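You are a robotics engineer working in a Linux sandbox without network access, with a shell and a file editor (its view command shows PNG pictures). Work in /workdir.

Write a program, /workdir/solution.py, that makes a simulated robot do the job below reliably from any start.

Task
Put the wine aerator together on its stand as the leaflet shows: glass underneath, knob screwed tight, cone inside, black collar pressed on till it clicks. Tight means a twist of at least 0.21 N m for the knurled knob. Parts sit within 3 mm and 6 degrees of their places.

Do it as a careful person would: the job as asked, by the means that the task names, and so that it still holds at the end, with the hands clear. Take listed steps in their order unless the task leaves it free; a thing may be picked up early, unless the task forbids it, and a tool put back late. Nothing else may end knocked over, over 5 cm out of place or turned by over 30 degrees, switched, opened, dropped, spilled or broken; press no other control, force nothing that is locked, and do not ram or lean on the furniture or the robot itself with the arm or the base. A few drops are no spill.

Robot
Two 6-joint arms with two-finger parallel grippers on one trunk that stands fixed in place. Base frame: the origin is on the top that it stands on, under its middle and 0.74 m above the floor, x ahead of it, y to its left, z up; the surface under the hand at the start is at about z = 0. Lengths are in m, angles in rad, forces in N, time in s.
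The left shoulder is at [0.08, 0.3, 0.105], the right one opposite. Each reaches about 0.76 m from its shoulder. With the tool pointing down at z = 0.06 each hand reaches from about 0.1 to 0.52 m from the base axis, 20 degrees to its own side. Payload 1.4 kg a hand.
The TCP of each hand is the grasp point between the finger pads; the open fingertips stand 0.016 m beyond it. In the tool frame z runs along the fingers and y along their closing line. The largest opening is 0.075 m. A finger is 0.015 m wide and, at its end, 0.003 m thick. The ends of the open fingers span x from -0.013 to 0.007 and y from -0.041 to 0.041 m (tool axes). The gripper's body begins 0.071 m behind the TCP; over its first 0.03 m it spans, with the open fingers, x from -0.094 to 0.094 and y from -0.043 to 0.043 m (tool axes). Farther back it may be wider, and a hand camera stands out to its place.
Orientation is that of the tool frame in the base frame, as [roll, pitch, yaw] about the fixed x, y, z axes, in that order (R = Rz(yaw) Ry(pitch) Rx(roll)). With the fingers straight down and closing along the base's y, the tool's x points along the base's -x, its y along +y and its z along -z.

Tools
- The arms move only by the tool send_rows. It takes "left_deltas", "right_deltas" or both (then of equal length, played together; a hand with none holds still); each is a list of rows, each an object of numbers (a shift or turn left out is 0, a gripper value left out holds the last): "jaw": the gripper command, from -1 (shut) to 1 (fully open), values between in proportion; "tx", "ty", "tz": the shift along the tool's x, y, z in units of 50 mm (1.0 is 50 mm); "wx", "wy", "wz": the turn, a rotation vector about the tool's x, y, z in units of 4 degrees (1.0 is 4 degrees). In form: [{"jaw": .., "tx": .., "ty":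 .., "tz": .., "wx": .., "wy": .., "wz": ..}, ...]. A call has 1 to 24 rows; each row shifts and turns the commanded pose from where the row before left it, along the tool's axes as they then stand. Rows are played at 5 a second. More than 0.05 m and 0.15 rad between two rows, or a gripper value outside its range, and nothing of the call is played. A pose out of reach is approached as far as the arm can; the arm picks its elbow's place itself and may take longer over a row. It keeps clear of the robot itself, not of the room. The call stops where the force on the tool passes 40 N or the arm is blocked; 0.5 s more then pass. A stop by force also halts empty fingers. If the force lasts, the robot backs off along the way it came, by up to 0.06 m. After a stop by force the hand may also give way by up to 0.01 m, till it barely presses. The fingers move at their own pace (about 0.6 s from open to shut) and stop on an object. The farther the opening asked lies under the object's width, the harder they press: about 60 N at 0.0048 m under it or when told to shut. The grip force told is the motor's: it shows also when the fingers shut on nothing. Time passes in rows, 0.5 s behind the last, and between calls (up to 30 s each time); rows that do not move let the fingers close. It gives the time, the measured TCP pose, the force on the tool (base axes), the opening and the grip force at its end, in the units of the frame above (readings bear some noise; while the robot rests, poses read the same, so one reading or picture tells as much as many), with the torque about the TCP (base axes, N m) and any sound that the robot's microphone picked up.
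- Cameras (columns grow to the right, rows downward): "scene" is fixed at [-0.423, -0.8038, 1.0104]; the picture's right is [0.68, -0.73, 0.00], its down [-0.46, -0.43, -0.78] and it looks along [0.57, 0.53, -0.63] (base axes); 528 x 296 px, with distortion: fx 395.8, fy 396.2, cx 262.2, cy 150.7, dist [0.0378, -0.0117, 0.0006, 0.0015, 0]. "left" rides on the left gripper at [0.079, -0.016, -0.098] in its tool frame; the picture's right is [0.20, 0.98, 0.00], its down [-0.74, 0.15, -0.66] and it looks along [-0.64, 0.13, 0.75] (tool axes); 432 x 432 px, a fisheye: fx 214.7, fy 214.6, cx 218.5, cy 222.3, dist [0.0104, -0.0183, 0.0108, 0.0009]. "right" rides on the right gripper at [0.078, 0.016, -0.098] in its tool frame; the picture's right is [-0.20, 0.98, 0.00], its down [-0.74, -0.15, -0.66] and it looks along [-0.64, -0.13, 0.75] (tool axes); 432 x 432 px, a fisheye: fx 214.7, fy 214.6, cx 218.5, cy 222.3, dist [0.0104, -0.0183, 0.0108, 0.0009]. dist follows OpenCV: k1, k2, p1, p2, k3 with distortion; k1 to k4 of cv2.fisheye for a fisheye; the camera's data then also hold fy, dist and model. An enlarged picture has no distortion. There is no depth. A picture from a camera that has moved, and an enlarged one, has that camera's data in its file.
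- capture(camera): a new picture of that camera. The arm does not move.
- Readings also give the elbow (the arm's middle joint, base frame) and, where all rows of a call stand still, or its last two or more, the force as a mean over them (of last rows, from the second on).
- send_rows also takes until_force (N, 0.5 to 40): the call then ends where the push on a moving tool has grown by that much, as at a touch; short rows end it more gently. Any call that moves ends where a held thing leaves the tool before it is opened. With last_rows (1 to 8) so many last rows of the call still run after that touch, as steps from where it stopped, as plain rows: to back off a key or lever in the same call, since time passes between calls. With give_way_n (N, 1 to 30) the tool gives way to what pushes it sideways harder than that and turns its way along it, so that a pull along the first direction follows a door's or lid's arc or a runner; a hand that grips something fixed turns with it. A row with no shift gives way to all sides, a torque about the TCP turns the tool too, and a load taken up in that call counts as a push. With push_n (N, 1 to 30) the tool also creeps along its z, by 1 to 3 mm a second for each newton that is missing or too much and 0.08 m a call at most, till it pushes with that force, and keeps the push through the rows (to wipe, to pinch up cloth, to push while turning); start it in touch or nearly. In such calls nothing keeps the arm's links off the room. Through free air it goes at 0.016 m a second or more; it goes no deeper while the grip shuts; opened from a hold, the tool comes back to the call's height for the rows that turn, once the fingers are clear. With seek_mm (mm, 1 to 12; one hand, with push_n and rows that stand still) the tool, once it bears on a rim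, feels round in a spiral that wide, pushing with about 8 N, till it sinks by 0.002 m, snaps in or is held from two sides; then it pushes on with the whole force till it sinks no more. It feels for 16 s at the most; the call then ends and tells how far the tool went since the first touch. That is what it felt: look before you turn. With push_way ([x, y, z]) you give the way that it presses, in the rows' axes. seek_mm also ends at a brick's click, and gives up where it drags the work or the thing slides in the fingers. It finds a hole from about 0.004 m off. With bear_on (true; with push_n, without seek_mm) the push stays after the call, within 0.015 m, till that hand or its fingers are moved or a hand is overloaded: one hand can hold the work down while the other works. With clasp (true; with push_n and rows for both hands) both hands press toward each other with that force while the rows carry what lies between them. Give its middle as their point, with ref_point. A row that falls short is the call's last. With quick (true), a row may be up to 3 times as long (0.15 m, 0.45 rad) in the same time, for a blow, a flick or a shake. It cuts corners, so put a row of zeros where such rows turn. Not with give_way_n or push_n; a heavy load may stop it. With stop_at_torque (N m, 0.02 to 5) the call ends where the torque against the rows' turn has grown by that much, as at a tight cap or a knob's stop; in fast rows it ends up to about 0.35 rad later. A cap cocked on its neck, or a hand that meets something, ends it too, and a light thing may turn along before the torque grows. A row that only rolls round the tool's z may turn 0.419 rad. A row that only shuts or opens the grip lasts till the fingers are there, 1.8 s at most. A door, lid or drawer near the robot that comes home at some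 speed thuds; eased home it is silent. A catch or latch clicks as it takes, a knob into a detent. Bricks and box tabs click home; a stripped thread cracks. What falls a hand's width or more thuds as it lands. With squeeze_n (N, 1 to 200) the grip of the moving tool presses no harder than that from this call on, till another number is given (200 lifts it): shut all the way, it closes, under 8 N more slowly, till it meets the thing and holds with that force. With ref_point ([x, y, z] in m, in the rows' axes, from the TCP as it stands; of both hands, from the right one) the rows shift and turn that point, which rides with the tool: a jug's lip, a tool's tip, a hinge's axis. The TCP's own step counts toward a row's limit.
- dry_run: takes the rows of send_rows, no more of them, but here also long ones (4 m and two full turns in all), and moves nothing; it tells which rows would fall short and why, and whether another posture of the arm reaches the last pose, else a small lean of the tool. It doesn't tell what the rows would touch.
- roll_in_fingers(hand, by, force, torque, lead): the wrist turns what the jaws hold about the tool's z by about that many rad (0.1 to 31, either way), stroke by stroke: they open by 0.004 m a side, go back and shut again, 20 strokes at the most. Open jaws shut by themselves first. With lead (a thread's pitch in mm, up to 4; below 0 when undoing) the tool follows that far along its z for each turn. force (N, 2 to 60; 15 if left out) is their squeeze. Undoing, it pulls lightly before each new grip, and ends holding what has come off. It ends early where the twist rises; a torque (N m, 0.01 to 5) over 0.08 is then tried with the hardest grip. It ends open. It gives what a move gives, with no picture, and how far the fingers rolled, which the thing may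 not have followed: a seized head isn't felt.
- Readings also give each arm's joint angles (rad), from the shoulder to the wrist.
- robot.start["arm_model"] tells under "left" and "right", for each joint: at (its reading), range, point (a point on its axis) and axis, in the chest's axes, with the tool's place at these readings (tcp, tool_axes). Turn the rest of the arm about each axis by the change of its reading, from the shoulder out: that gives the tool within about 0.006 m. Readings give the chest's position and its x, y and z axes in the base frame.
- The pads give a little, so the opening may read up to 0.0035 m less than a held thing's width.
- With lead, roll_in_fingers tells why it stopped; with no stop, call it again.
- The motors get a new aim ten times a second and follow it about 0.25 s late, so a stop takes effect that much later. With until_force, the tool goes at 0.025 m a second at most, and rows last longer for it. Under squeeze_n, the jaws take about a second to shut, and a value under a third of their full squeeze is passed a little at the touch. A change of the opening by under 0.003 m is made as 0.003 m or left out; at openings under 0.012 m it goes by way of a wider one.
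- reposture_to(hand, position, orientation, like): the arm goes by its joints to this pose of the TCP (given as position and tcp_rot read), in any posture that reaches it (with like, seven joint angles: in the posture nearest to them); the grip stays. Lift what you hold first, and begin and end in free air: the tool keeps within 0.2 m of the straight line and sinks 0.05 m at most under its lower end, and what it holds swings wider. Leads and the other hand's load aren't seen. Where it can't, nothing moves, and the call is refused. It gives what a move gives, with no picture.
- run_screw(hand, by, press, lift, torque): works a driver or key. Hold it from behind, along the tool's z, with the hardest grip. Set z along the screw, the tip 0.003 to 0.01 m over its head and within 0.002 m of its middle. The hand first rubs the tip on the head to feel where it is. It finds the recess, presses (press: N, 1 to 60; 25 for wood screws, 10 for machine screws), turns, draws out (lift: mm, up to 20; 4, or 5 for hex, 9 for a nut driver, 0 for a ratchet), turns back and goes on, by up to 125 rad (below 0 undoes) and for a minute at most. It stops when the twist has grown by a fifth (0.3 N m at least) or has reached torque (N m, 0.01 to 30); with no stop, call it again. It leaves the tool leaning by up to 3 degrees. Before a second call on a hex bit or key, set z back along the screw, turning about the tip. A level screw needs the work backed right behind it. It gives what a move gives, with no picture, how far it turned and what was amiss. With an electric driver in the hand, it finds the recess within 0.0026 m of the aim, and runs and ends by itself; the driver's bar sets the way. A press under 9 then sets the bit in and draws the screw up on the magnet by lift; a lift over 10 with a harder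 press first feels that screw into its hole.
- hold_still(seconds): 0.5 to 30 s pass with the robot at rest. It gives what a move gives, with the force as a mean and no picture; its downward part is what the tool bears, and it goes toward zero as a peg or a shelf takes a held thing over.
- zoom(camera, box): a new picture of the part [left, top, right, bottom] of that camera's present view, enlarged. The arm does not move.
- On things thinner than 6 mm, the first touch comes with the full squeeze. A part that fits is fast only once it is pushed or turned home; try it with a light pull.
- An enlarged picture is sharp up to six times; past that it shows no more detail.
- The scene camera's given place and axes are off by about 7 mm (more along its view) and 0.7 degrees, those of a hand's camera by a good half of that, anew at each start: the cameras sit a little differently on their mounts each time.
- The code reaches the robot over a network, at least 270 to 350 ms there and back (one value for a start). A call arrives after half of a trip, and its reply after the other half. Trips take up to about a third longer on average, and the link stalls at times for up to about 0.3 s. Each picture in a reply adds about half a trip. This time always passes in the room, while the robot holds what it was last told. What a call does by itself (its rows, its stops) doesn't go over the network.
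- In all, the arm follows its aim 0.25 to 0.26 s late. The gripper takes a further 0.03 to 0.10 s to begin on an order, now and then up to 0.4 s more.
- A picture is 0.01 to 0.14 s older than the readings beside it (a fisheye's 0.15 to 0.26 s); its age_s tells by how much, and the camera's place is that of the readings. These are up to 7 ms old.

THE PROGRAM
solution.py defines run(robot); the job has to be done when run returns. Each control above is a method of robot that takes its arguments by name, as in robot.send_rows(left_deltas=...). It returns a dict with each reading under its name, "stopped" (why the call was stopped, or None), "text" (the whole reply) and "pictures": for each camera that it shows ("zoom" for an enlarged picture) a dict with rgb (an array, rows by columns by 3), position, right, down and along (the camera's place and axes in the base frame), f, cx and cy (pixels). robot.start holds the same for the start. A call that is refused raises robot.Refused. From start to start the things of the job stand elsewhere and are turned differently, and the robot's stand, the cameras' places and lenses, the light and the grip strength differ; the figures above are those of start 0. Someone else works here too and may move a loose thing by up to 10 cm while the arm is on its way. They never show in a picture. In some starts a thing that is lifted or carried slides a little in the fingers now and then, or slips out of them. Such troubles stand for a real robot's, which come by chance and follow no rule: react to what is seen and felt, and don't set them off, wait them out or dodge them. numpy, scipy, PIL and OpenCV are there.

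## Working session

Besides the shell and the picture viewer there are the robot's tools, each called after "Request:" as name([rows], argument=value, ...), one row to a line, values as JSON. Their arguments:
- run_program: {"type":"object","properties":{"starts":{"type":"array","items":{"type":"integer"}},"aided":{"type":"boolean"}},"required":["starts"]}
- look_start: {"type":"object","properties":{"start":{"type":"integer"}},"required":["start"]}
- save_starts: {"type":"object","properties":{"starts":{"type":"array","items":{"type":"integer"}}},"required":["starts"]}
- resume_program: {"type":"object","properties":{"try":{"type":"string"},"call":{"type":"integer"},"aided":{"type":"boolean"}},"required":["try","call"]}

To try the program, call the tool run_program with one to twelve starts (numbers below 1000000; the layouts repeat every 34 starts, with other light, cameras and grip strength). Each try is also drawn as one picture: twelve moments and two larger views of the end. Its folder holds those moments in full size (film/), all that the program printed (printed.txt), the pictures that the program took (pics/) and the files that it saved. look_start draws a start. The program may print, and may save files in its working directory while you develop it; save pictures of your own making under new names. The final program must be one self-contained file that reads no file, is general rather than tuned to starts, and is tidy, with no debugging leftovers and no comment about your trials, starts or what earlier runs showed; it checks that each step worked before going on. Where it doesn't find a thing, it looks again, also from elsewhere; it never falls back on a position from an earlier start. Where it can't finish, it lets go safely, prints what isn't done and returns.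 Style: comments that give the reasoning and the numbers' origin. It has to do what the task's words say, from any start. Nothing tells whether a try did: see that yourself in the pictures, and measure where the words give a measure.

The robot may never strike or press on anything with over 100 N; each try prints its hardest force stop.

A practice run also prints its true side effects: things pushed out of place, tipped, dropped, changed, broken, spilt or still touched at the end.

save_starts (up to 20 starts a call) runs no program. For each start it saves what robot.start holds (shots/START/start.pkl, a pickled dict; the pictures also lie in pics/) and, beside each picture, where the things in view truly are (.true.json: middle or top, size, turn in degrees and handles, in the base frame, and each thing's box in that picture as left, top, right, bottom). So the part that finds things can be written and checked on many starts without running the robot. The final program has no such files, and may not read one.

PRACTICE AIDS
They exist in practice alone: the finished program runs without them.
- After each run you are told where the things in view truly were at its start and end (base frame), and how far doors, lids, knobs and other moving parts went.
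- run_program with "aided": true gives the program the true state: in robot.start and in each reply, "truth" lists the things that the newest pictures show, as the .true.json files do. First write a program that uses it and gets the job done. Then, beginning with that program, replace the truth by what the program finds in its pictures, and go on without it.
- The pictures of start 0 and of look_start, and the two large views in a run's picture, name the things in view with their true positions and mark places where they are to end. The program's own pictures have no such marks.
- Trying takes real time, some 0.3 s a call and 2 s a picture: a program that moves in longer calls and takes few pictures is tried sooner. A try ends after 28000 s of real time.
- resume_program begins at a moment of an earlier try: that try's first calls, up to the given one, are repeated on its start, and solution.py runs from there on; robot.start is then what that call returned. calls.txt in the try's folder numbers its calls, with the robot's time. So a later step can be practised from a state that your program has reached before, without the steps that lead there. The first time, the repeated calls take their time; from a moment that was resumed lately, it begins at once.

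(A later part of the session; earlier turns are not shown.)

```bash
cd /workdir && cat src/fit.py src/body.py src/shape.py src/cam.py
```

```text
def soft_picture(view):
    if not hasattr(view, "soft"):
        a = np.sqrt(view.rgb.astype(np.float32) + 12)
        a = a @ np.float32([[1 / 3, 0.8, 0.4], [1 / 3, 0, -0.8], [1 / 3, -0.8, 0.4]])
        a[..., 0], a[..., 1:] = cv2.GaussianBlur(a[..., 0], (0, 0), 0.7), cv2.GaussianBlur(a[..., 1:], (0, 0), 1.2)
        view.soft = a
        view.gy, view.gx = np.gradient(a, axis=(0, 1))
        view.grain = max(0.012, float(np.percentile(np.linalg.norm(view.gx, axis=2)[view.rgb.max(2) > 25], 50)))
    return view.soft


def visible_edges(shape, eye, step):
    E = shape.edges(eye, step)
    E = E[E[:, 6] > 0]
    return E if shape.clear else E[~shape.hides(E[:, :3], eye)]


def outline(view, shape, T, others=(), px=4.0, margin=3):
    """The edge points of a shape at pose T that the view can see."""
    eye = apply(inv(T), view.T[:3, 3])
    E = visible_edges(shape, eye, px * np.linalg.norm(eye - shape.middle) / view.f[0])
    u = view.project(apply(T, E[:, :3]))
    E = E[(u > margin).all(1) & (u < view.size - 1 - margin).all(1)]
    for other, To, slack in others:
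        if not other.clear:
            back = inv(To)
            E = E[~other.hides(apply(back @ T, E[:, :3]), apply(back, view.T[:3, 3]), slack)]
    return E


def in_picture(view, T, E):
    P = apply(T, E[:, :3])
    u = view.project(P)
    t = unit(view.project(P + 1e-4 * E[:, 3:6] @ T[:3, :3].T) - u)
    return P, u, t[:, ::-1] * [-1, 1]


def contrast(view, u, n, offsets):
    """How strongly the picture changes across the edge at each offset, from 0 to 1."""
    soft_picture(view)
    at = (u[:, None, None] + offsets[:, None, None] * n[:, None, None] + np.array([-1.5, 0, 1.5])[:, None] * (n[:, ::-1] * [-1, 1])[:, None, None])
    at = at.astype(np.float32).reshape(len(u), -1, 2)
    gx, gy = (cv2.remap(g, at, None, cv2.INTER_LINEAR).reshape(len(u), -1, 3, 3).mean(2) for g in (view.gx, view.gy))
    nx, ny = n[:, 0, None, None], n[:, 1, None, None]
    across, along = np.linalg.norm(gx * nx + gy * ny, axis=2), np.linalg.norm(gx * ny - gy * nx, axis=2)
    return across, np.maximum(across - along, 0) ** 2 / (across ** 2 + (3 * view.grain) ** 2)


def nearest_edges(view, u, n, reach):
    s = np.arange(-reach - 1, reach + 1.01, 0.5)
    g, sure = contrast(view, u, n, s)
    a, b, c = g[:, :-2], g[:, 1:-1], g[:, 2:]
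    score = np.where((b >= a) & (b > c), sure[:, 1:-1], 0)
    k = (score * np.exp(-(s[1:-1] / reach) ** 2)).argmax(1)
    i = np.arange(len(u))
    a, b, c = a[i, k], b[i, k], c[i, k]
    return s[k + 1] + 0.25 * np.clip((a - c) / np.minimum(a - 2 * b + c, -1e-9), -1, 1), score[i, k]


def nudge(T, x, centre):
    R = rot(x[3:])
    return pose(R, centre + x[:3] - R @ centre) @ T


def pixel_slopes(view, P, u, n, origin):
    """By how many pixels each edge point moves across its edge for a shift, and a turn about the origin."""
    J = ((view.project(P + 1e-5 * np.eye(3)[:, None]) - u) * n).sum(-1).T / 1e-5
    return np.c_[J, np.cross(P - origin, J)]


def refine(view, E, T, info, reaches=(4, 3, 2, 1.5, 1.5), T0=None):
    T0 = T if T0 is None else T0
    for reach in reaches:
        P, u, n = in_picture(view, T, E)
        d, w = nearest_edges(view, u, n, reach)
        J, off = pixel_slopes(view, P, u, n, T[:3, 3]), between(T0, T)
        x = np.zeros(6)
        for scale in (reach / 2, reach / 3, reach / 3):
            k = w * E[:, 6] / (1 + ((d - J @ x) / scale) ** 2) ** 2
            H = (J.T * k) @ J / 4
            x = np.linalg.solve(H + info, (J.T * k) @ d / 4 - info @ off)
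        T = nudge(T, x, T[:3, 3])
    return T, H, float(k.sum() / E[:, 6].sum())


def weakest_support(view, E, T, telling):
    """The share of an outline that lies on edges: among the telling points, or those that hold it against the least resisted shift.

    One long straight edge, the table's say, bears out a third of the column's outline, but next to nothing of this."""
    P, u, n = in_picture(view, T, E)
    d, w = nearest_edges(view, u, n, 1.5)
    J, w = pixel_slopes(view, P, u, n, T[:3, 3])[:, :3], w / (1 + 4 * d * d) ** 2
    return min(np.linalg.eigvals(np.linalg.pinv(J.T @ J) @ (J.T * w) @ J).real.min(), w[telling].sum() / max(telling.sum(), 20))


def edge_maps(view, blur):
    """For twelve directions, how much more like an edge each pixel is than its surroundings."""
    if not hasattr(view, "maps"):
        soft_picture(view)
        sharp = []
        for a in np.arange(12) * np.pi / 12:
            c, s = np.float32(np.cos(a)), np.float32(np.sin(a))
            smear = np.zeros((7, 7), np.float32)
            for t in np.linspace(-2.4, 2.4, 9):
                smear[int(round(3 + t * c)), int(round(3 - t * s))] += 1 / 9
            across, along = (np.sqrt(cv2.transform(cv2.filter2D(g, -1, smear) ** 2, np.ones((1, 3))))
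                             for g in (view.gx * c + view.gy * s, view.gx * s - view.gy * c))
            sharp.append(np.maximum(across - along, 0) ** 2 / (across ** 2 + np.float32(2.5 * view.grain) ** 2))
        view.maps = {0: sharp}
    if blur not in view.maps:
        maps = np.array([cv2.GaussianBlur(m, (0, 0), blur) - 0.7 * cv2.blur(m, (int(6 * blur + 10) | 1,) * 2) for m in view.maps[0]])
        maps[:, [0, -1]] = maps[:, :, [0, -1]] = 0
        view.maps[blur] = maps * np.float32(np.hypot(blur, 1.5) / 2)
    return view.maps[blur]


def edge_scores(view, E, poses, blur):
    """How well an outline lies on the picture's edges at each of many poses."""
    maps, out = edge_maps(view, blur), []
    E = E.astype(np.float32)
    for i in range(0, len(poses), 500):
        T = (inv(view.T) @ poses[i:i + 500]).astype(np.float32)
        u = view.pixels(apply(T, E[:, :3]))
        t = view.pixels(apply(T, E[:, :3] + 0.001 * E[:, 3:6])) - u
        way = np.rint(np.arctan2(t[..., 0], -t[..., 1]) * (12 / np.pi)).astype(int) % 12
        x, y = (np.clip(u[..., k] + 0.5, 0, view.size[k] - 1).astype(int) for k in (0, 1))
        out.append(maps[way, y, x] @ E[:, 6] / max(E[:, 6].sum(), 1))
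    return np.concatenate(out)


def nudged(T, X):
    return pose(rot(X[:, 3:]) @ T[:3, :3], T[:3, 3] + X[:, :3])


def search(view, E, T0, cov, keep=5):
    """Likely poses: draw many, keep the best that differ, and draw round those again on sharper maps."""
    E = E[np.linspace(0, len(E) - 1, min(len(E), 110)).astype(int)]
    J = pixel_slopes(view, *in_picture(view, T0, E), T0[:3, 3])
    metric, info = J.T @ J / len(J), np.linalg.inv(cov)
    rng = np.random.default_rng(0)
    scatter = np.sqrt(np.trace(metric @ cov))
    blur = float(np.clip(2 ** np.round(np.log2(scatter / 3.5)), 1, 16))
    X = rng.multivariate_normal(np.zeros(6), 2 * cov, int(np.clip(600 * scatter, 600, 9000)), check_valid="ignore")
    X[0] = 0
    while True:
        score = edge_scores(view, E, nudged(T0, X), blur) - 0.0015 * ((X @ info) * X).sum(1)
        best = []
        for _ in range(keep if blur == 1 else 16):
            best.append(X[score.argmax()])
            score[(((X - best[-1]) @ metric) * (X - best[-1])).sum(1) < (1.3 * blur) ** 2] = -9
        if blur == 1:
            return nudged(T0, np.array(best))
        steps = rng.multivariate_normal(np.zeros(6), np.linalg.inv(info + metric / (0.45 * blur) ** 2), 200, check_valid="ignore")
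        steps[0] = 0
        X = (np.array(best)[:, None] + steps).reshape(-1, 6)
        blur /= 2


def locate(view, shape, T0, cov, others=()):
    """Fit a shape whose pose is T0 with covariance cov (shift, then turn about its origin)."""
    E = outline(view, shape, T0, others)
    if len(E) < 20:
        return T0, np.zeros((6, 6)), 0.0
    info = np.linalg.inv(cov)
    fits = [refine(view, E, T, info, (4, 3, 2, 1.5), T0) for T in (T0, *search(view, E, T0, cov))]
    T = max(fits, key=lambda fit: fit[2] - 0.002 * between(T0, fit[0]) @ info @ between(T0, fit[0]))[0]
    E = outline(view, shape, T, others, 3.0)
    if len(E) < 20:
        return T0, np.zeros((6, 6)), 0.0
    return refine(view, E, T, info, (3, 2, 1.5, 1.5), T0)


def fit_floor(view, P, origin):
    """The error that a fit keeps however many edge points it has, from the model's dimensions and the edges' blur."""
    middle = P.mean(0)
    ray = middle - view.T[:3, 3]
    far, size = np.linalg.norm(ray), np.sqrt(((P - middle) ** 2).sum(1).mean())
    side = 0.00012 + 0.25 * far / view.f[0]
    cov = np.diag([side ** 2] * 3 + [(0.7 * side / size) ** 2] * 3)
    cov[:3, :3] += np.outer(ray, ray) * (0.5 * side / size) ** 2
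    A = about(origin - middle)
    return A @ cov @ A.T

class Hull:
    """A convex solid given by its corners in mm, with those of its edges that show well."""

    def __init__(self, points, lines=()):
        self.points, self.lines = np.array(points) / 1000, np.array(lines).reshape(-1, 2, 3) / 1000
        self.planes = np.unique(ConvexHull(self.points).equations.round(6), axis=0)

    def distance(self, P):
        return (P @ self.planes[:, :3].T + self.planes[:, 3]).max(-1)

    def edges(self, eye, step):
        return np.vstack([np.zeros((0, 7))] + [edge_points(a, b, step, 1) for a, b in self.lines])

    def corners(self):
        return np.array([self.points.min(0), self.points.max(0)])


class Balls:
    """A rough stand-in for a part of the robot."""
    clear = False

    def __init__(self, centres, radii):
        self.centres, self.radii = centres, radii

    def distance(self, P):
        square = (P * P).sum(-1)[..., None] - 2 * P @ self.centres.T + (self.centres ** 2).sum(1)
        return (np.sqrt(np.maximum(square, 0)) - self.radii).min(-1)

    def hides(self, P, eye, slack):
        way, to = unit(P - eye), self.centres - eye
        along = way @ to.T
        near = (to * to).sum(1) - along ** 2 < (self.radii + slack) ** 2
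        return (near & (along > 0) & (along < np.linalg.norm(P - eye, axis=1)[:, None])).any(1)


def chain(a, b, n):
    return np.linspace(a, b, n) / 1000


# A finger in tool axes, y counted from its inner face: a wedge for the tip and one for the root.
TIP = [(5.4, 0, 16), (6.8, 2.4, 16), (-4.3, 0, 16), (-4.3, 2.4, 16), (7.2, 0.4, -15), (8, 7.3, -15), (-30.7, 0.8, -15), (-30.7, 5, -15)]
ROOT = TIP[4:] + [(7, 2.9, -50), (7.7, 22.3, -50), (-62, 2, -41), (-62, 12, -45), (-92, 2, -48), (-92, 22, -66), (7, 22, -66), (7, 2, -66), (-92, 2, -66)]
FINGER_EDGES = [((5.4, -0.1, 16), (7.2, 0.4, -15)), ((7.2, 0.4, -15), (7, 2.9, -50)), ((6.8, 2.4, 16), (7.4, 4.6, 0)),
                ((7.4, 4.6, 0), (8, 7.3, -15)), ((8, 7.3, -15), (7.7, 22.3, -50)), ((-4.3, -0.4, 16), (-42, 1.3, -28.2)),
                ((5.4, -0.1, 16), (6.8, 2.4, 16)), ((5.4, -0.1, 16), (-4.3, -0.4, 16))]
PALM = [(x, y, z) for x in (-94, 7) for y in (-43, 43) for z in (-66, -101)]


@functools.lru_cache(64)
def gripper(opening_mm, clear=False):
    def placed(points, side):
        return (np.array(points) + [0, opening_mm / 2, 0]) * [1, side, 1]

    tips = [Hull(placed(TIP, side), placed(FINGER_EDGES, side)) for side in (1, -1)]
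    return Shape(*tips, *[Hull(placed(ROOT, side)) for side in (1, -1)], Hull(PALM), clear=clear)


def balls(*groups):
    """Rows of x, y, z, radius, and the air that is to be left round the ball."""
    return np.vstack([np.c_[points, np.full(len(points), r / 1000), np.full(len(points), air / 1000)] for points, r, air in groups])


FINGER_BALLS = balls((chain((4.5, 1.5, 14.5), (-3, 1.5, 14.5), 2), 1.8, 1.5),
                     (chain((4.5, 2.5, 7), (4, 4, -15), 4), 3.3, 1.5), (chain((-8, 2, 7), (-27, 3, -15), 4), 2.8, 1.5),
                     (chain((1, 7, -26), (-2, 12, -55), 3), 9, 3), (chain((-35, 5, -28), (-83, 12, -57), 5), 9, 4),
                     (chain((-25, 10, -45), (-55, 12, -57), 2), 12, 3))
HAND_BALLS = balls(*[(chain((-8, y, -83), (-78, y, -83), 4), 20, 6) for y in (-27, 0, 27)],
                   (chain((-44, 0, -110), (-44, 0, -200), 4), 35, 10), (chain((0, 0, -118), (55, 0, -112), 3), 16, 6))
CAMERA_BALL = {hand: balls((chain((83, -20 * s, -108), (0, 0, 0), 1), 20, 8)) for hand, s in SIDE.items()}
UPPER_BALLS = balls((chain((0, 0, 90), (0, 0, 264), 5), 42, 15))
FORE_BALLS = balls((chain((-60, 0, 40), (-60, 0, 245), 6), 36, 15))
WRIST_BALLS = balls((chain((-50, 0, 74), (0, 0, 74), 2), 36, 12))
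FOOT_BALLS = {hand: balls((chain((60, 300 * s, 15), (60, 300 * s, 55), 2), 45, 0), (chain((80, 300 * s, 105), (0, 0, 0), 1), 52, 0))
              for hand, s in SIDE.items()}
MAST_BALLS = balls((chain((0, 0, 10), (0, 0, 45), 2), 58, 0), (chain((0, 0, 80), (-135, 0, 540), 16), 28, 0),
                   (chain((-135, 0, 570), (-135, 0, 680), 4), 30, 0), (chain((-80, -30, 700), (-80, 30, 700), 2), 60, 0))


def guard_distance(P):
    """How far points are from the arms' feet and shoulders, as large as the robot's own guard takes them to be."""
    P = np.stack([P[..., 0], abs(P[..., 1]) - 0.3, P[..., 2]], -1)
    foot = np.linalg.norm(np.maximum(abs(P - [0.055, 0, 0]) - [0.045, 0.11, 0.064], 0), axis=-1)
    return np.minimum(foot, np.linalg.norm(P - [0.08, 0, 0.105], axis=-1) - 0.066)


def arm_balls(hand, q, opening, load=None):
    """Centres, radii and wanted air of the balls that cover an arm; load holds more of them in tool axes."""
    a, b, c, _, e = links(hand, q)
    finger = FINGER_BALLS + [0, opening / 2, 0, 0, 0]
    tool = np.vstack([finger, finger * [1, -1, 1, 1, 1], HAND_BALLS, CAMERA_BALL[hand]] + ([] if load is None else [load]))
    groups = ((a, UPPER_BALLS), (b, FORE_BALLS), (c, WRIST_BALLS), (e, tool))
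    table = np.vstack([g for _, g in groups])
    return np.concatenate([apply(T, g[:, :3]) for T, g in groups], -2), table[:, 3], table[:, 4]

def edge_points(a, b, step, weight):
    n = max(1, int(round(np.linalg.norm(b - a) / step)))
    t = (np.arange(n)[:, None] + 0.5) / n
    return np.c_[a + t * (b - a), np.tile(unit(b - a), (n, 1)), np.full(n, weight)]


class Lathe:
    CELL = 0.00025

    def __init__(self, profile, at=(0, 0, 0), box=None):
        p = np.array([(*v, 1)[:3] for v in profile], float)
        self.rz, self.weight = p[:, :2] / 1000, p[:, 2]
        self.at = np.array(at) / 1000
        self.box = None if box is None else np.array(box) / 1000
        self.table = None

    def raster(self):
        self.cell = max(self.CELL, np.ptp(self.rz, axis=0).max() / 800)
        self.low, self.high = np.array([0, self.rz[:, 1].min() - 0.002]), self.rz.max(0) + 0.002
        grid = np.stack(np.meshgrid(*[np.arange(a, b + self.cell, self.cell) for a, b in zip(self.low, self.high)], indexing="ij"), -1)
        poly = np.where((self.rz[:, :1] == 0) & (np.arange(2) == 0), -1.0, self.rz)
        poly = np.array([q for a, b, c in zip(self.rz, poly, np.roll(self.rz, 1, 0)) for q in ((a,) if a[0] else (b, a) if c[0] == 0 else (a, b))])
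        dist, inside = np.full(grid.shape[:2], np.inf), np.zeros(grid.shape[:2], bool)
        for a, b in zip(poly, np.roll(poly, -1, 0)):
            t = np.clip((grid - a) @ (b - a) / max((b - a) @ (b - a), 1e-12), 0, 1)
            dist = np.minimum(dist, np.linalg.norm(grid - a - t[..., None] * (b - a), axis=-1))
            if a[1] != b[1]:
                cut = a[0] + (grid[..., 1] - a[1]) * (b[0] - a[0]) / (b[1] - a[1])
                inside ^= ((a[1] > grid[..., 1]) != (b[1] > grid[..., 1])) & (grid[..., 0] < cut)
        self.table = np.where(inside, -dist, dist).astype(np.float32)

    def distance(self, P):
        if self.table is None:
            self.raster()
        x, y, z = P[..., 0] - self.at[0], P[..., 1] - self.at[1], P[..., 2] - self.at[2]
        r = np.hypot(x, y) if self.box is None else np.maximum(np.maximum(abs(x) - self.box[0], abs(y) - self.box[1]), 0)
        rc, zc = np.minimum(r, self.high[0]), np.clip(z, self.low[1], self.high[1])
        d = self.table[(rc / self.cell + 0.5).astype(int), ((zc - self.low[1]) / self.cell + 0.5).astype(int)]
        out = np.hypot(r - rc, z - zc)
        return np.where(out > 0, np.hypot(d, out), d)

    def edges(self, eye, step):
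        """Points, directions and weights of the creases and, seen from eye, the outlines."""
        out = []

        def corners(r, z):
            return np.c_[np.array([[1, 1], [-1, 1], [-1, -1], [1, -1]]) * (self.box + r), np.full(4, z)]

        x, y, height = eye - self.at
        for (r, z), w, (r2, z2), w2 in zip(self.rz, self.weight, np.roll(self.rz, -1, 0), np.roll(self.weight, -1)):
            if r == 0:
                continue
            if self.box is not None:
                c = corners(r, z)
                for a, b, e in zip(c, np.roll(c, -1, 0), corners(r2, z2)):
                    if w:
                        out.append(edge_points(a, b, step, w))
                    if r2 and abs(z2 - z) > 0.0045:
                        out.append(edge_points(a, e, step, max(w, w2)))
                continue
            if w:
                t = np.linspace(0, 2 * np.pi, max(8, int(2 * np.pi * r / step)), endpoint=False)
                o = np.ones_like(t)
                out.append(np.c_[r * np.cos(t), r * np.sin(t), z * o, -np.sin(t), np.cos(t), 0 * o, w * o])
            if z2 > z + 0.0035:
                c = (r + (r2 - r) / (z2 - z) * (height - z)) / max(np.hypot(x, y), 1e-6)
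                for t in np.arctan2(y, x) + np.array([-1, 1]) * np.arccos(np.clip(c, -1, 1)):
                    way = np.array([np.cos(t), np.sin(t), 0])
                    out.append(edge_points(r * way + z * UP, r2 * way + z2 * UP, step, float(abs(c) < 1)))
        out = np.vstack(out)
        out[:, :3] += self.at
        return out

    def corners(self):
        r = self.rz[:, 0].max() + (np.zeros(2) if self.box is None else self.box)
        return self.at + np.array([[-r[0], -r[1], self.rz[:, 1].min()], [r[0], r[1], self.rz[:, 1].max()]])


class Shape:
    def __init__(self, *solids, clear=False):
        self.solids, self.clear = solids, clear
        c = np.vstack([s.corners() for s in solids])
        self.low, self.high = c.min(0), c.max(0)
        self.middle, self.radius = (self.low + self.high) / 2, np.linalg.norm(self.high - self.low) / 2

    def distance(self, P):
        return np.min([s.distance(P) for s in self.solids], 0)

    def edges(self, eye, step):
        return np.vstack([s.edges(eye, step) for s in self.solids])

    def hides(self, P, eye, slack=-0.0003):
        """Which points lie behind this shape, by marching along the rays to the eye."""
        hidden = np.zeros(len(P), bool)
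        way = unit(eye - P)
        mid = ((self.middle - P) * way).sum(1)
        half = np.sqrt(np.maximum((self.radius + 0.005) ** 2 - ((self.middle - P) ** 2).sum(1) + mid ** 2, 0))
        t, end = np.maximum(mid - half, 0), np.minimum(mid + half, np.linalg.norm(eye - P, axis=1))
        live = np.nonzero(t < end)[0]
        while len(live):
            steps = t[live, None] + np.arange(6) * 0.0012
            d = self.distance(P[live, None] + steps[..., None] * way[live, None])
            hidden[live] = (d < slack).any(1)
            t[live] = steps[:, -1] + np.maximum(d[:, -1] - slack, 0.0012)
            live = live[~hidden[live] & (t[live] < end[live])]
        return hidden

    def skin(self):
        """Some points that span the surface."""
        P = self.edges(np.array([1.0, 0, 0]), 0.004)[:, :3]
        picked = [0]
        gap = np.linalg.norm(P - P[0], axis=1)
        while len(picked) < 40:
            picked.append(gap.argmax())
            gap = np.minimum(gap, np.linalg.norm(P - P[picked[-1]], axis=1))
        return P[picked]

class View:
    def __init__(self, pic):
        self.rgb = pic["rgb"]
        self.T = pose(Rotation.from_matrix(np.array([pic["right"], pic["down"], pic["along"]]).T).as_matrix(), pic["position"])
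        self.f = np.array([pic["f"], pic.get("fy", pic["f"])])
        self.c = np.array([pic["cx"], pic["cy"]])
        self.model = pic.get("model")
        self.dist = pic.get("dist")
        self.size = np.array(self.rgb.shape[1::-1])

    def pixels(self, P):
        x, y, z = P[..., 0], P[..., 1], P[..., 2]
        if self.model == "fisheye":
            k, r = self.dist, np.hypot(x, y) + 1e-12
            t = np.minimum(np.arctan2(r, z), 1.5)
            s = t * (1 + t * t * (k[0] + t * t * (k[1] + t * t * (k[2] + t * t * k[3])))) / r
            x, y = x * s, y * s
        else:
            z = np.maximum(z, 1e-3)
            x, y = x / z, y / z
            if self.model == "radial":
                k, r2 = self.dist, np.minimum(x * x + y * y, 2.0)
                s = 1 + r2 * (k[0] + r2 * (k[1] + r2 * k[4]))
                x, y = x * s + 2 * k[2] * x * y + k[3] * (r2 + 2 * x * x), y * s + k[2] * (r2 + 2 * y * y) + 2 * k[3] * x * y
        return np.stack([x * float(self.f[0]) + float(self.c[0]), y * float(self.f[1]) + float(self.c[1])], -1)

    def project(self, P):
        return self.pixels((np.asarray(P) - self.T[:3, 3]) @ self.T[:3, :3])

    def halved(self):
        """The same view with half as many pixels each way, and so with half the grain."""
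        half = copy.copy(self)
        half.size, half.f, half.c = self.size // 2, self.f / 2, (self.c - 0.5) / 2
        half.rgb = cv2.resize(self.rgb[:2 * half.size[1], :2 * half.size[0]], tuple(half.size.tolist()), interpolation=cv2.INTER_AREA)
        return half

    def box(self, P):
        """The pixel box to enlarge so as to see the points P. A fisheye's enlargement spans the box's straightened corners."""
        C = (P - self.T[:3, 3]) @ self.T[:3, :3]
        flat = np.clip(C[:, :2] / np.maximum(C[:, 2:], 0.01), -1.5, 1.5)
        middle = (flat.min(0) + flat.max(0)) / 2
        half = self.size / self.f * max((np.ptp(flat, axis=0) * self.f / self.size).max(), 1 / 6) / 2
        if half.max() > 0.8:
            return None
        t, o = np.linspace(-1, 1, 9), np.ones(9)
        left, top, right, bottom = (self.pixels(np.c_[middle + half * np.c_[x, y], o]) for x, y in ((-o, t), (t, -o), (o, t), (t, o)))
        low = np.clip([left[:, 0].max(), top[:, 1].max()], 0, self.size - 24)
        high = np.clip([right[:, 0].min(), bottom[:, 1].min()], low + 24, self.size)
        return [*low.tolist(), *high.tolist()]
```

```bash
cd /workdir && cat src/kin.py; echo ------; cat exp/util.py exp/harness.py exp/e17.py
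```

```text
import collections
import contextlib
import copy
import dataclasses
import functools
import itertools
import re

import cv2
import numpy as np
from scipy.sparse.csgraph import dijkstra
from scipy.spatial import ConvexHull, cKDTree
from scipy.spatial.transform import Rotation

UP = np.array([0.0, 0.0, 1.0])

def unit(v):
    v = np.asarray(v, float)
    return v / np.maximum(np.linalg.norm(v, axis=-1, keepdims=True), 1e-12)

def rot(v):
    return Rotation.from_rotvec(v).as_matrix()

def rotvec(R):
    return Rotation.from_matrix(R).as_rotvec()

def pose(R=np.eye(3), p=(0, 0, 0)):
    R, p = np.asarray(R, float), np.asarray(p, float)
    T = np.zeros(np.broadcast_shapes(R.shape[:-2], p.shape[:-1]) + (4, 4))
    T[..., :3, :3], T[..., :3, 3], T[..., 3, 3] = R, p, 1
    return T

def inv(T):
    Rt = np.swapaxes(T[..., :3, :3], -1, -2)
    return pose(Rt, -(Rt @ T[..., :3, 3:])[..., 0])

def apply(T, P):
    return np.asarray(P) @ np.swapaxes(T[..., :3, :3], -1, -2) + (T[:3, 3] if T.ndim == 2 else T[..., None, :3, 3])

def turn(axis, a):
    a = np.asarray(a, float)
    i, j = (axis + 1) % 3, (axis + 2) % 3
    T = np.zeros(a.shape + (4, 4))
    T[..., axis, axis] = T[..., 3, 3] = 1
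    T[..., i, i] = T[..., j, j] = np.cos(a)
    T[..., j, i] = np.sin(a)
    T[..., i, j] = -np.sin(a)
    return T

def shift(x=0.0, y=0.0, z=0.0):
    return pose(p=(x, y, z))

SIDE = {"left": 1, "right": -1}
OTHER = {"left": "right", "right": "left"}
UPPER, FORE, FORE_UP, WRIST = 0.264, 0.245, 0.06, 0.0739
TCP_OFF = np.array([0.044, 0.0, 0.1662])
Q_LOW = np.array([-2.583, -1.536, 0.035, -1.536, -1.536, -2.059])
Q_HIGH = np.array([3.019, 2.059, 3.054, 1.536, 1.536, 2.059])

def links(hand, q):
    q = np.asarray(q, float)
    s = SIDE[hand]
    a = shift(0.06, 0.3 * s, 0.105) @ turn(2, -s * q[..., 0]) @ shift(0.02) @ turn(1, q[..., 1])
    b = a @ shift(z=UPPER) @ turn(1, q[..., 2])
    c = b @ shift(-FORE_UP, 0, FORE) @ turn(1, q[..., 3])
    d = c @ shift(z=WRIST) @ turn(0, -s * q[..., 4])
    e = d @ turn(2, -s * q[..., 5]) @ pose(p=TCP_OFF)
    return a, b, c, d, e

def fk(hand, q):
    return links(hand, q)[-1]

def ik(hand, T):
    s = SIDE[hand]
    R = T[..., :3, :3]
    w = T[..., :3, 3] - R @ TCP_OFF - [0.06, 0.3 * s, 0.105]
    yaw = np.arctan2(w[..., 1], w[..., 0])
    R = turn(2, -yaw)[..., :3, :3] @ R
    side = -np.arcsin(np.clip(R[..., 1, 2], -1, 1))
    pitch = np.arctan2(R[..., 0, 2], R[..., 2, 2]) % (2 * np.pi)
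    roll = np.arctan2(R[..., 1, 0], R[..., 1, 1])
    r = np.hypot(w[..., 0], w[..., 1]) - 0.02 - WRIST * np.sin(pitch)
    z = w[..., 2] - WRIST * np.cos(pitch)
    fore = np.hypot(FORE, FORE_UP)
    c = (r * r + z * z - UPPER ** 2 - fore ** 2) / (2 * UPPER * fore)
    bend = np.arccos(np.clip(c, -1, 0.98))
    q1 = np.arctan2(r, z) - np.arctan2(fore * np.sin(bend), UPPER + fore * np.cos(bend))
    q2 = bend + np.arctan2(FORE_UP, FORE)
    q = np.stack([-s * yaw, q1, q2, pitch - q1 - q2, -s * side, -s * roll], -1)
    margin = np.minimum(q - Q_LOW, Q_HIGH - q).min(-1)
    return q, np.minimum(margin, np.where(c < 0.98, bend - 0.35, 0.83 - c))

def read_pose(r, hand):
    return pose(Rotation.from_euler("xyz", r[hand + "_tcp_rot"]).as_matrix(), r[hand + "_position"])

def read_joints(r, hand):
    return np.array(r[hand + "_joint angles"])[[0, 1, 3, 4, 5, 6]] - [0, 0, 0, 0, np.pi / 2, 0]

def padded(P, margin):
    return (P[:, None] + margin * np.vstack([np.eye(3), -np.eye(3)])).reshape(-1, 3)

def skew(p):
    return np.cross(np.eye(3), p)

def joint_twists(hand, q):
    a, b, c, d, _ = links(hand, q)
    s = SIDE[hand]
    axes = np.array([-s * UP, a[:3, 1], b[:3, 1], c[:3, 1], -s * d[:3, 0], -s * d[:3, 2]])
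    points = np.array([[0.06, 0.3 * s, 0], a[:3, 3], b[:3, 3], c[:3, 3], d[:3, 3], d[:3, 3]])
    return np.c_[np.cross(points, axes), axes].T

def own_twists(T):
    R = T[:3, :3]
    return np.block([[R, skew(T[:3, 3]) @ R], [np.zeros((3, 3)), R]])

def about(p):
    return np.block([[np.eye(3), -skew(p)], [np.zeros((3, 3)), np.eye(3)]])

def between(A, B):
    return np.r_[B[:3, 3] - A[:3, 3], rotvec(B[:3, :3] @ A[:3, :3].T)]

def line(A, B, step, angle=0.1):
    d = between(A, B)
    n = int(max(1, np.ceil(np.linalg.norm(d[:3]) / step), np.ceil(np.linalg.norm(d[3:]) / angle)))
    u = np.arange(1, n + 1)[:, None] / n
    return pose(rot(u * d[3:]) @ A[:3, :3], A[:3, 3] + u * d[:3])
------
np.set_printoptions(precision=4,suppress=True,linewidth=170)
def err(A,B):
    return np.r_[1000*(B[:3,3]-A[:3,3]),np.degrees(rotvec(B[:3,:3]@A[:3,:3].T))].round(1)
SHORT={'slate base':'base','drip dish':'dish','small tasting glass':'glass','square column':'column','wooden arm':'arm','knurled knob':'knob','aerator body':'body','spreader cone':'cone','pouring collar':'collar','sediment sieve':'sieve','wine aerator leaflet':'leaflet'}
def tru(r): return {SHORT.get(t['name'],t['name']):t for t in r.get('truth') or []}
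def truth_pose(t,name):
    s=SHAPES[name]; R=turn(2,np.radians(t['yaw']))
    if name=='column' and t['tilt']>45: R=R@turn(1,-np.pi/2)
    return pose(p=t['centre'])@R@pose(p=-s.middle)
import pickle,time,traceback,os
class Spy:
    """counts calls, keeps the last truth"""
    def __init__(s,robot,n=0): s.robot=robot; s.start=robot.start; s.Refused=robot.Refused; s.n=n; s.truth=tru(robot.start); s.clock=robot.start['clock']; s.job=None; s.fresh=set(s.truth); s.was_held=set(); s.last=None
    def __getattr__(s,k):
        f=getattr(s.robot,k)
        def g(**a):
            if s.clock>3200: raise RuntimeError('too long')
            s.n+=1; r=f(**a); t=tru(r); s.clock=r.get('clock',s.clock); s.last=r
            if k!='send_rows': s.fresh=set(t)
            for n,v in t.items():
                o=s.truth.get(n); held=s.job is not None and s.job.belief.parent.get(n) in SIDE
                if o and not held and n not in s.was_held and (np.linalg.norm(np.subtract(v['centre'],o['centre']))>.0035 or abs(v['tilt']-o['tilt'])>5) and n!='knob':
                    print('   MOVED',s.n,n,o['centre'],'->',v['centre'],o['yaw'],v['yaw'],'tilt',v['tilt'])
                s.was_held=(set(s.was_held)-{n})|({n} if held else set())
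            s.truth.update(t)
            if k=='send_rows':
                extra=[l for l in r['text'].split('\n') if not l.startswith(('left_','right_','clock','chest','stops so far','left joints allow','right joints allow'))]
                if any(extra): print('   TEXT',s.n,' | '.join(extra)[:300])
            return r
        return g
def dev(base):
  class Dev(base):
    fits=[]
    def say(s,*a): print('%3d %4.0fs cpu%4.0f'%(s.robot.n,s.robot.clock,time.process_time()),*a,flush=True)
    def note(s,view,name,T0,T,q,m,n,cov=None):
        t=s.robot.truth.get(name); e=''
        if t: e=(1000*(apply(T,SHAPES[name].middle)-t['centre'])).round(0)
        print('      fit%d@%d %s %s q=%.2f m=%.1f n=%d move'%(len(s.fits),s.robot.n,view.camera,name,q,m,n),err(T0,T),'vs truth',e)
        s.fits.append(dict(view={k:getattr(view,k) for k in ('T','f','c','model','dist','size','camera')},name=name,T0=T0,T=T,q=q,m=m,n=n,cov=cov,call=s.robot.n,truth=dict(s.robot.truth),
            things={k:s.belief.pose(k) for k in SHAPES if k in s.belief.local},parent=dict(s.belief.parent),hands={h:(s.belief.pose(h),s.opening[h],s.belief.joints[h]+s.belief.correction(h)) for h in SIDE}))
    def dump(s): pickle.dump(s.fits,open('fits.pkl','wb'))
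    def advance(s,name):
        s.checkpoint(); super().advance(name)
    def checkpoint(s):
        def plain(v):
            if isinstance(v,View): return ('View',{a:getattr(v,a) for a in ('rgb','T','f','c','model','dist','size')})
            if isinstance(v,Grip): return ('Grip',v.__dict__)
            if isinstance(v,Trace): return ('Trace',v.__dict__)
            if isinstance(v,dict): return {k:plain(x) for k,x in v.items()}
            return v
        p=s.planner
        d=dict(belief=s.belief.__dict__,planner=dict(rest=p.rest,failed=p.failed,barred=p.barred,free=p.free.points,table=p.table.points),truth=s.robot.truth,
               more=plain({k:v for k,v in s.__dict__.items() if k not in ('belief','planner','robot','reply')}))
        pickle.dump(d,open('ck_%d.pkl'%s.robot.n,'wb')); s.dump()
  return Dev
def restore(cls,robot,run,n):
    d=pickle.load(open(f'/workdir/runs/{run}/ck_{n}.pkl','rb')); s=cls.__new__(cls); s.robot=Spy(robot,n); s.robot.job=s; s.robot.truth={**d['truth'],**s.robot.truth}
    s.belief=Belief(); s.belief.__dict__.update(d['belief'])
    def full(v):
        if isinstance(v,tuple) and len(v)==2 and v[0]=='View': o=View.__new__(View); o.__dict__.update(v[1]); return o
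        if isinstance(v,tuple) and len(v)==2 and v[0]=='Grip': return Grip(**{'key':0,**v[1]})
        if isinstance(v,tuple) and len(v)==2 and v[0]=='Trace': return Trace(**v[1])
        if isinstance(v,dict): return {k:full(x) for k,x in v.items()}
        return v
    s.__dict__.update(full(d['more'])); s.planner=p=Planner(s.belief); p.rest=d['planner']['rest']; p.failed=d['planner']['failed']; p.barred=d['planner'].get('barred',p.barred); p.free=ConvexHull(d['planner']['free']); p.table=ConvexHull(d['planner']['table'])
    s.reply=robot.start
    return s
def logged(f):
    """run f with all prints going to log.txt; print only a digest"""
    import sys,io
    out=sys.stdout; sys.stdout=open('log.txt','w',buffering=1)
    try: f()
    except Exception: traceback.print_exc(file=sys.stdout)
    sys.stdout.close(); sys.stdout=out
    L=open('log.txt').read().split('\n')
    print('\n'.join(l[:130] for l in [l for l in L[:-3] if l.startswith(('Trouble',))][:4]+L[-3:]))
def verdict(j):
    """errors of the parts against their places, by the last truth"""
    for c in ('scene','left','right'): j.robot.capture(camera=c)
    t=j.robot.truth
    if 'base' not in t: return 'no truth'
    T={'base':truth_pose(t['base'],'base')}; o=[]; T['base'][2,3]=0
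    for n,s in STEPS.items():
        T[n]=T[s.on]@(shift(z=KNOB_HOME) if n=='knob' else shift(z=.078) if n=='collar' else seat_of(n))
        if n in t:
            d=1000*np.linalg.norm(apply(T[n],SHAPES[n].middle)-t[n]['centre'])
            if d>2.1 or t[n]['tilt']>3: o.append('%s %.1fmm %.0fdeg'%(n,d,t[n]['tilt']))
            if n in ('dish','body','collar'): T[n][:3,3]=t[n]['centre']-SHAPES[n].middle
    return o
def finish(j):
    try: j.work()
    finally: j.say('DONE',len(j.done),verdict(j)); j.dump()
class Logging:
    def scan(j,cam,*a):
        j.say('scan',cam,list(j.lost)); super().scan(cam,*a)
    def panorama(j,cam,P):
        v=super().panorama(cam,P)
        if v is not None:
            k=j.robot.n; cv2.imwrite(f'pano_{k}_{cam}.png',v.rgb[:,:,::-1])
            pickle.dump(dict(view={a:getattr(v,a) for a in ('T','f','c','model','dist','size','camera')},truth=dict(j.robot.truth),belief=j.belief.__dict__,opening=j.opening,
              things={n:j.belief.pose(n) for n in SHAPES if n in j.belief.local}),open(f'pano_{k}_{cam}.pkl','wb'))
        return v
    def find_lost(j):
        names=list(j.lost)
        if names and j.planner.table is not None: j.checkpoint()
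        super().find_lost()
        for n in names:
            t=j.robot.truth.get(n)
            if t and n in j.belief.local:
                T=j.belief.pose(n); j.say('FOUND',n,j.belief.parent[n],(1000*(apply(T,SHAPES[n].middle)-t['centre'])).round(0),'tilt %.0f/%.0f'%(np.degrees(np.arccos(np.clip(T[2,2],-1,1))),t['tilt']))
class J(Logging,Job): pass
def run(robot):
    def f():
        j=dev(J)(Spy(robot)); j.robot.job=j; finish(j)
    logged(f)
```

```bash
cd /workdir && sed -n 1,400p runs/043_start106/log.txt | awk 'NR>=60 && NR<=150' | cut -c1-220; ls runs/043_start106 | head -40; cat fv.py
```

```text
 40    0s cpu  18 FOUND cone None [-2. -9. -1.] tilt 0/0
 40    0s cpu  18 FOUND collar None [-4. -9.  0.] tilt 0/0
 40    0s cpu  18 FOUND sieve None [-3. -7. -0.] tilt 0/0
 40    0s cpu  18 FOUND leaflet None [ 4. -9. -0.] tilt 0/0
 40    0s cpu  25 plan dish 1.1 left False
      fit34@45 left dish q=0.53 m=0.8 n=394 move [10.3  9.   0.3  0.  -1.2  0.7] vs truth [ 4. -0. -1.]
      fit35@47 left dish q=0.55 m=0.1 n=885 move [-0.3  0.1 -0.1 -0.1  0.2  0.1] vs truth [-5. -5. -1.]
      fit36@49 left dish q=0.48 m=0.4 n=915 move [-0.4 -0.4 -0.1  0.   0.   0.5] vs truth [-5. -5. -1.]
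      fit37@52 left dish q=0.48 m=0.6 n=860 move [-0.5  0.4 -0.6  0.   0.2 -0. ] vs truth [-5. -5. -0.]
   TEXT 53 stopped in row 4 (left hand): the held thing left the tool; the commanded pose is now the measured one
Trouble: the left arm stopped: stopped in row 4 (left hand): the held thing left the tool; the commanded pose is now the measured one
 53   80s cpu  27 scan scene ['dish']
      fit38@59 scene dish q=0.03 m=3.1 n=285 move [ 0.1 10.6  0.5 -0.  -0.   0. ] vs truth [ 58. -91.  -6.]
 59   80s cpu  27 sighted scene dish [0.481 0.14 ] [(0.03, 'dish')]
      fit39@60 scene dish q=0.06 m=0.5 n=160 move [-3.3 -2.8 -0.   0.  -0.  -0. ] vs truth [ 59. -78.  -6.]
 60   80s cpu  27 sighted scene dish [0.485 0.166] [(0.05, 'dish')]
 60   80s cpu  27 scan left ['dish']
      fit40@67 left dish q=0.38 m=1.1 n=417 move [-2.2  0.4  1.7 -0.  -0.2 -0. ] vs truth [-4. -5.  0.]
      fit41@67 left dish q=0.60 m=0.1 n=634 move [-2.2  0.4  0.1 -0.   0.   0. ] vs truth [-4. -5. -1.]
      fit42@67 left sieve q=0.26 m=1.8 n=556 move [-6.5 -0.1  2.  -0.  -0.   0. ] vs truth [-156.  436.    3.]
      fit43@67 left sieve q=0.21 m=0.4 n=537 move [ 1.7  0.8 -1.1 -0.1  0.1  0. ] vs truth [-147.  437.   -0.]
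 67   80s cpu  29 sighted left dish [0.424 0.236] [(0.51, 'dish'), (0.83, 'dish'), (0.38, 'sieve'), (0.28, 'sieve')]
 67   80s cpu  29 FOUND dish None [-5. -5. -0.] tilt 0/0
 67   80s cpu  29 plan dish 2.1 left False
      fit44@70 left dish q=0.58 m=0.0 n=833 move [ 0.1  0.4 -0.1 -0.   0.   0.1] vs truth [-4. -4. -1.]
      fit45@72 left dish q=0.55 m=0.7 n=895 move [-0.4 -0.6 -0.   0.1  0.1  0.5] vs truth [-4. -5. -1.]
      fit46@74 left dish q=0.48 m=0.3 n=918 move [-0.6  0.1 -0.   0.  -0.1 -0.1] vs truth [-5. -4. -1.]
      fit47@77 left dish q=0.47 m=0.4 n=860 move [-0.5  0.4 -0.5  0.1  0.2 -0. ] vs truth [-4. -5. -1.]
      fit48@80 left dish q=0.40 m=0.0 n=932 move [ 0.  0. -0.  0. -0. -0.] vs truth [-8. -4.  3.]
      fit49@81 left base q=0.44 m=4.3 n=767 move [-8.2  3.2  2.9 -0.6  0.5 -1.7] vs truth [-8. -3.  4.]
      fit50@82 scene base q=0.42 m=2.3 n=672 move [  3.6  -2.4 -13.1   0.1  -0.3   0.1] vs truth [ 2. -1. -7.]
      fit51@83 right base q=0.44 m=0.0 n=56 move [ 0.3  0.3  0.4  0.1  0.2 -0.5] vs truth [ 1.  1. -0.]
      fit52@85 left base q=0.43 m=1.9 n=747 move [ 0.2 -0.3  1.2 -0.2  0.2  0.1] vs truth [ 1. -0.  2.]
      fit53@85 left dish q=0.42 m=0.1 n=799 move [-0.   0.1  0.1  0.   0.   0. ] vs truth [ 1.  1. -0.]
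      fit54@86 scene base q=0.39 m=0.0 n=382 move [ 0.1 -0.  -0.   0.  -0.  -0. ] vs truth [ 2. -1. -4.]
      fit55@86 scene dish q=0.49 m=0.1 n=94 move [-0.4 -0.1  0.7  0.1  0.1 -0.1] vs truth [ 3. -0. -6.]
 87  131s cpu  33 line up dish [0.  0.1 1.3] [-0.3  0.  -0.2]
      fit56@89 left base q=0.49 m=0.1 n=853 move [-0.1 -0.4  0.3 -0.2  0.   0.1] vs truth [ 1. -0.  1.]
      fit57@89 left dish q=0.43 m=0.0 n=591 move [-0.  -0.  -0.1 -0.   0.  -0. ] vs truth [ 1.  0. -0.]
 89  138s cpu  34 down dish 0.0 0 [-0.1  0.4  0.6] [-0.1 -0.1  0. ]
      fit58@93 left dish q=0.48 m=0.5 n=845 move [ 1.   0.5  0.6 -0.2 -0.   0.1] vs truth [ 2.  0. -1.]
      fit59@93 left base q=0.45 m=0.9 n=916 move [ 0.  -0.4  0.4 -0.1  0.2 -0.1] vs truth [ 1. -0.  1.]
 93  149s cpu  34 seated? dish [-0.   0.4 -0.1] [-0.1 -0.1  0. ]
 93  149s cpu  35 plan glass 0.7 left False
      fit60@96 left glass q=0.34 m=2.2 n=380 move [ 2.4  0.9 -1.4 -0.2 -0.6  0.1] vs truth [ 2.  2. -2.]
      fit61@98 left glass q=0.31 m=2.5 n=426 move [-0.8 -1.4 -0.2 -0.3  0.3 -0.1] vs truth [ 0.  0. -1.]
      fit62@100 left glass q=0.33 m=1.5 n=451 move [-0.4 -0.7 -0.6  0.1  0.6 -0. ] vs truth [ 1.  1. -1.]
      fit63@102 left glass q=0.32 m=1.1 n=466 move [ 0.2  0.3 -0.3  0.   0.4  0. ] vs truth [ 2.  2. -1.]
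      fit64@105 left glass q=0.30 m=0.5 n=372 move [ 0.2 -0.3 -0.  -0.1  0.6  0. ] vs truth [ 3.  2. -0.]
      fit65@105 left glass q=0.30 m=0.2 n=372 move [ 0.2 -0.3 -0.1 -0.1  0.8  0. ] vs truth [ 3.  2. -0.]
   MOVED 106 dish [0.237, -0.037, 0.029] -> [0.234, -0.039, 0.038] 73.0 71.0 tilt 20
      fit66@108 left glass q=0.05 m=1.1 n=386 move [ 1.  -1.4  0.4 -0.7 -0.8 -0.1] vs truth [-8.  4. 24.]
      fit67@108 left glass q=0.18 m=18.1 n=386 move [ 13.8 -13.6  -7.9 -15.4 -14.   -1.8] vs truth [-3.  2. 13.]
      fit68@109 left glass q=0.06 m=0.8 n=308 move [ 0.9 -1.2  0.4 -0.8 -0.7 -0.1] vs truth [-8.  5. 24.]
      fit69@109 left glass q=0.22 m=4.7 n=308 move [ 18.3 -17.3 -18.6 -13.9 -11.5  -1.7] vs truth [ 3. -3.  3.]
Trouble: the glass has shifted in the fingers
109  187s cpu  38 plan glass 1.3 left False
   MOVED 110 dish [0.234, -0.039, 0.038] -> [0.177, -0.027, 0.048] 71.0 59.0 tilt 131
      fit70@111 left glass q=0.34 m=15.2 n=442 move [ 1.7 -4.3  1.1 -5.  -3.3  0.5] vs truth [2. 0. 1.]
      fit71@112 left base q=0.38 m=0.9 n=845 move [ 0.6 -0.5  0.8 -0.4 -0.3 -0.1] vs truth [2. 0. 2.]
      fit72@113 left dish q=0.05 m=0.0 n=900 move [-0.1  0.   0.  -0.   0.  -0. ] vs truth [ 62.  -9. -19.]
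      fit73@113 left dish q=0.08 m=10.8 n=900 move [-4.3  6.6  3.6 -1.4 -2.6  2.1] vs truth [ 57.  -2. -16.]
      fit74@114 left dish q=0.05 m=1.1 n=900 move [-0.9  0.3  1.2 -0.   0.  -0. ] vs truth [ 61.  -8. -18.]
      fit75@114 left dish q=0.08 m=10.6 n=900 move [-4.3  6.6  3.7 -1.5 -2.5  2.3] vs truth [ 57.  -2. -16.]
      fit76@115 scene dish q=0.06 m=0.0 n=146 move [ 0.2 -0.2 -1.2  0.   0.  -0. ] vs truth [ 62.  -9. -21.]
      fit77@115 scene dish q=0.05 m=3.6 n=146 move [-6.   5.5  0.3 -0.1 -0.2  1.5] vs truth [ 56.  -3. -19.]
Trouble: the dish is not where it was
115  195s cpu  40 scan scene ['dish']
      fit78@121 scene dish q=0.04 m=0.0 n=269 move [-0.5  1.1  0.  -0.   0.   0. ] vs truth [  71. -130.  -39.]
121  195s cpu  40 sighted scene dish [ 0.248 -0.158] [(0.04, 'dish')]
      fit79@122 scene dish q=0.02 m=0.3 n=285 move [ 2.1 -2.2  0.4  0.   0.   0. ] vs truth [-27. 103. -39.]
122  195s cpu  40 sighted scene dish [0.148 0.078] [(0.02, 'dish')]
      fit80@123 scene dish q=0.03 m=0.8 n=191 move [-1.9  5.4  0.6  0.  -0.   0. ] vs truth [  48. -100.  -39.]
123  195s cpu  41 sighted scene dish [ 0.227 -0.132] [(0.02, 'dish')]
123  195s cpu  41 scan left ['dish']
      fit81@124 left base q=0.33 m=0.8 n=717 move [-0.4 -0.2  0.  -0.   0.1 -0. ] vs truth [1. 1. 1.]
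      fit82@124 left arm q=0.01 m=0.0 n=41 move [-0.  0. -0. -0. -0.  0.] vs truth [-2.  0.  0.]
      fit83@124 left collar q=0.39 m=0.1 n=68 move [ 0.1 -0.6 -0.  -0.1 -0.  -0.1] vs truth [-0.  2.  1.]
      fit84@130 left dish q=0.03 m=0.7 n=696 move [-1.7  6.2 -0.   0.  -0.  -0. ] vs truth [  83. -103.  -40.]
130  195s cpu  42 sighted left dish [ 0.262 -0.136] [(0.03, 'dish')]
130  195s cpu  42 scan right ['dish']
      fit85@131 right body q=0.22 m=0.1 n=58 move [-4.8  1.7 -3.2  0.1  0.7  0. ] vs truth [-1.  5. -6.]
      fit86@131 right collar q=0.10 m=0.0 n=29 move [-0.1 -0.1  0.1 -0.   0.   0. ] vs truth [-0.  1.  4.]
      fit87@131 right column q=0.05 m=0.0 n=26 move [ 0.6 -0.  -0.1 -0.   0.1 -0. ] vs truth [-1. -1. -0.]
      fit88@134 right dish q=0.03 m=0.0 n=258 move [ 0.2  0.2  0.3 -0.  -0.   0. ] vs truth [ 203. -105.  -39.]
134  195s cpu  42 sighted right dish [ 0.38  -0.132] [(0.03, 'dish')]
      fit89@135 right dish q=0.04 m=0.8 n=376 move [ 5.6  0.8 -0.  -0.   0.  -0. ] vs truth [ 182. -122.  -40.]
135  195s cpu  43 sighted right dish [ 0.354 -0.149] [(0.03, 'dish')]
      fit90@136 scene dish q=0.07 m=0.0 n=147 move [-0.5  0.1  0.7  0.2  0.   0. ] vs truth [ 61.  -8. -19.]
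      fit91@137 left dish q=0.11 m=11.0 n=829 move [-1.8  3.1 -2.7 -0.6 -2.6  0. ] vs truth [ 59.  -5. -22.]
139  222s cpu  44 scan scene ['dish']
calls.txt
ck_109.pkl
ck_115.pkl
ck_174.pkl
ck_184.pkl
ck_305.pkl
ck_40.pkl
ck_434.pkl
ck_442.pkl
ck_53.pkl
ck_565.pkl
ck_666.pkl
ck_67.pkl
ck_674.pkl
ck_790.pkl
ck_899.pkl
ck_907.pkl
ck_927.pkl
ck_93.pkl
film
film.png
fits.pkl
log.txt
pano_120_scene.pkl
pano_120_scene.png
pano_129_left.pkl
pano_129_left.png
pano_133_right.pkl
pano_133_right.png
pano_158_scene.pkl
pano_158_scene.png
pano_169_right.pkl
pano_169_right.png
pano_23_scene.pkl
pano_23_scene.png
pano_58_scene.pkl
pano_58_scene.png
pano_66_left.pkl
pano_66_left.png
pano_934_scene.pkl
"""fv.py run idx... : overlays of recorded fits (green = fit, magenta = prior)"""
from dev import *
import glob
def fits(run): return pickle.load(open(f'runs/{run}/fits.pkl','rb'))
def view_of(run,f):
    v=View.__new__(View); v.__dict__.update(f['view'])
    p=pic_files(run).get(f['call']) if v.model!='fisheye' or pic_files(run).get(f['call'],'').endswith(v.camera+'.png') else None
    v.rgb=cv2.imread(p or f'runs/{run}/pics/000_{v.camera}.png')[:,:,::-1].copy(); return v
@functools.cache
def pic_files(run):
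    calls=[int(l.split()[0]) for l in open(f'runs/{run}/calls.txt') if l.split()[-1] in ('zoom','capture')]
    files=sorted((p for p in glob.glob(f'runs/{run}/pics/*.png') if '/000_' not in p),key=lambda p:int(p.split('/')[-1].split('_')[0]))
    return dict(zip(calls[::-1],files[::-1]))
def screens_of(f):
    o=[(SHAPES[k],T,-.0003) for k,T in f['things'].items() if k!=f['name']]
    return o+[(gripper(round(op*1000)),T,.0006) for T,op,q in f['hands'].values()]
if __name__=='__main__':
    ims=[];lab=[];run=None;plain=False;cols=4;size=400
    for a in sys.argv[1:]:
        if '_start' in a: run=a; F=fits(run); continue
        if a[0]=='c': cols=int(a[1:]); size=1560//cols; continue
        plain=a[0]=='p'; f=F[int(a.lstrip('p'))]; v=view_of(run,f); s=SHAPES[f['name']]
        ims.append(overlay(v,[] if plain else [(s,f['T'])]+([(s,f['T0'])] if f['q']<.18 or f['m']>15 else []),2,.6,screens_of(f))); lab.append('%s %s %s q%.2f'%(run[4:],a,f['name'],f['q']))
    sheet(ims,'tmp/a.png',cols,size,labels=lab)
```

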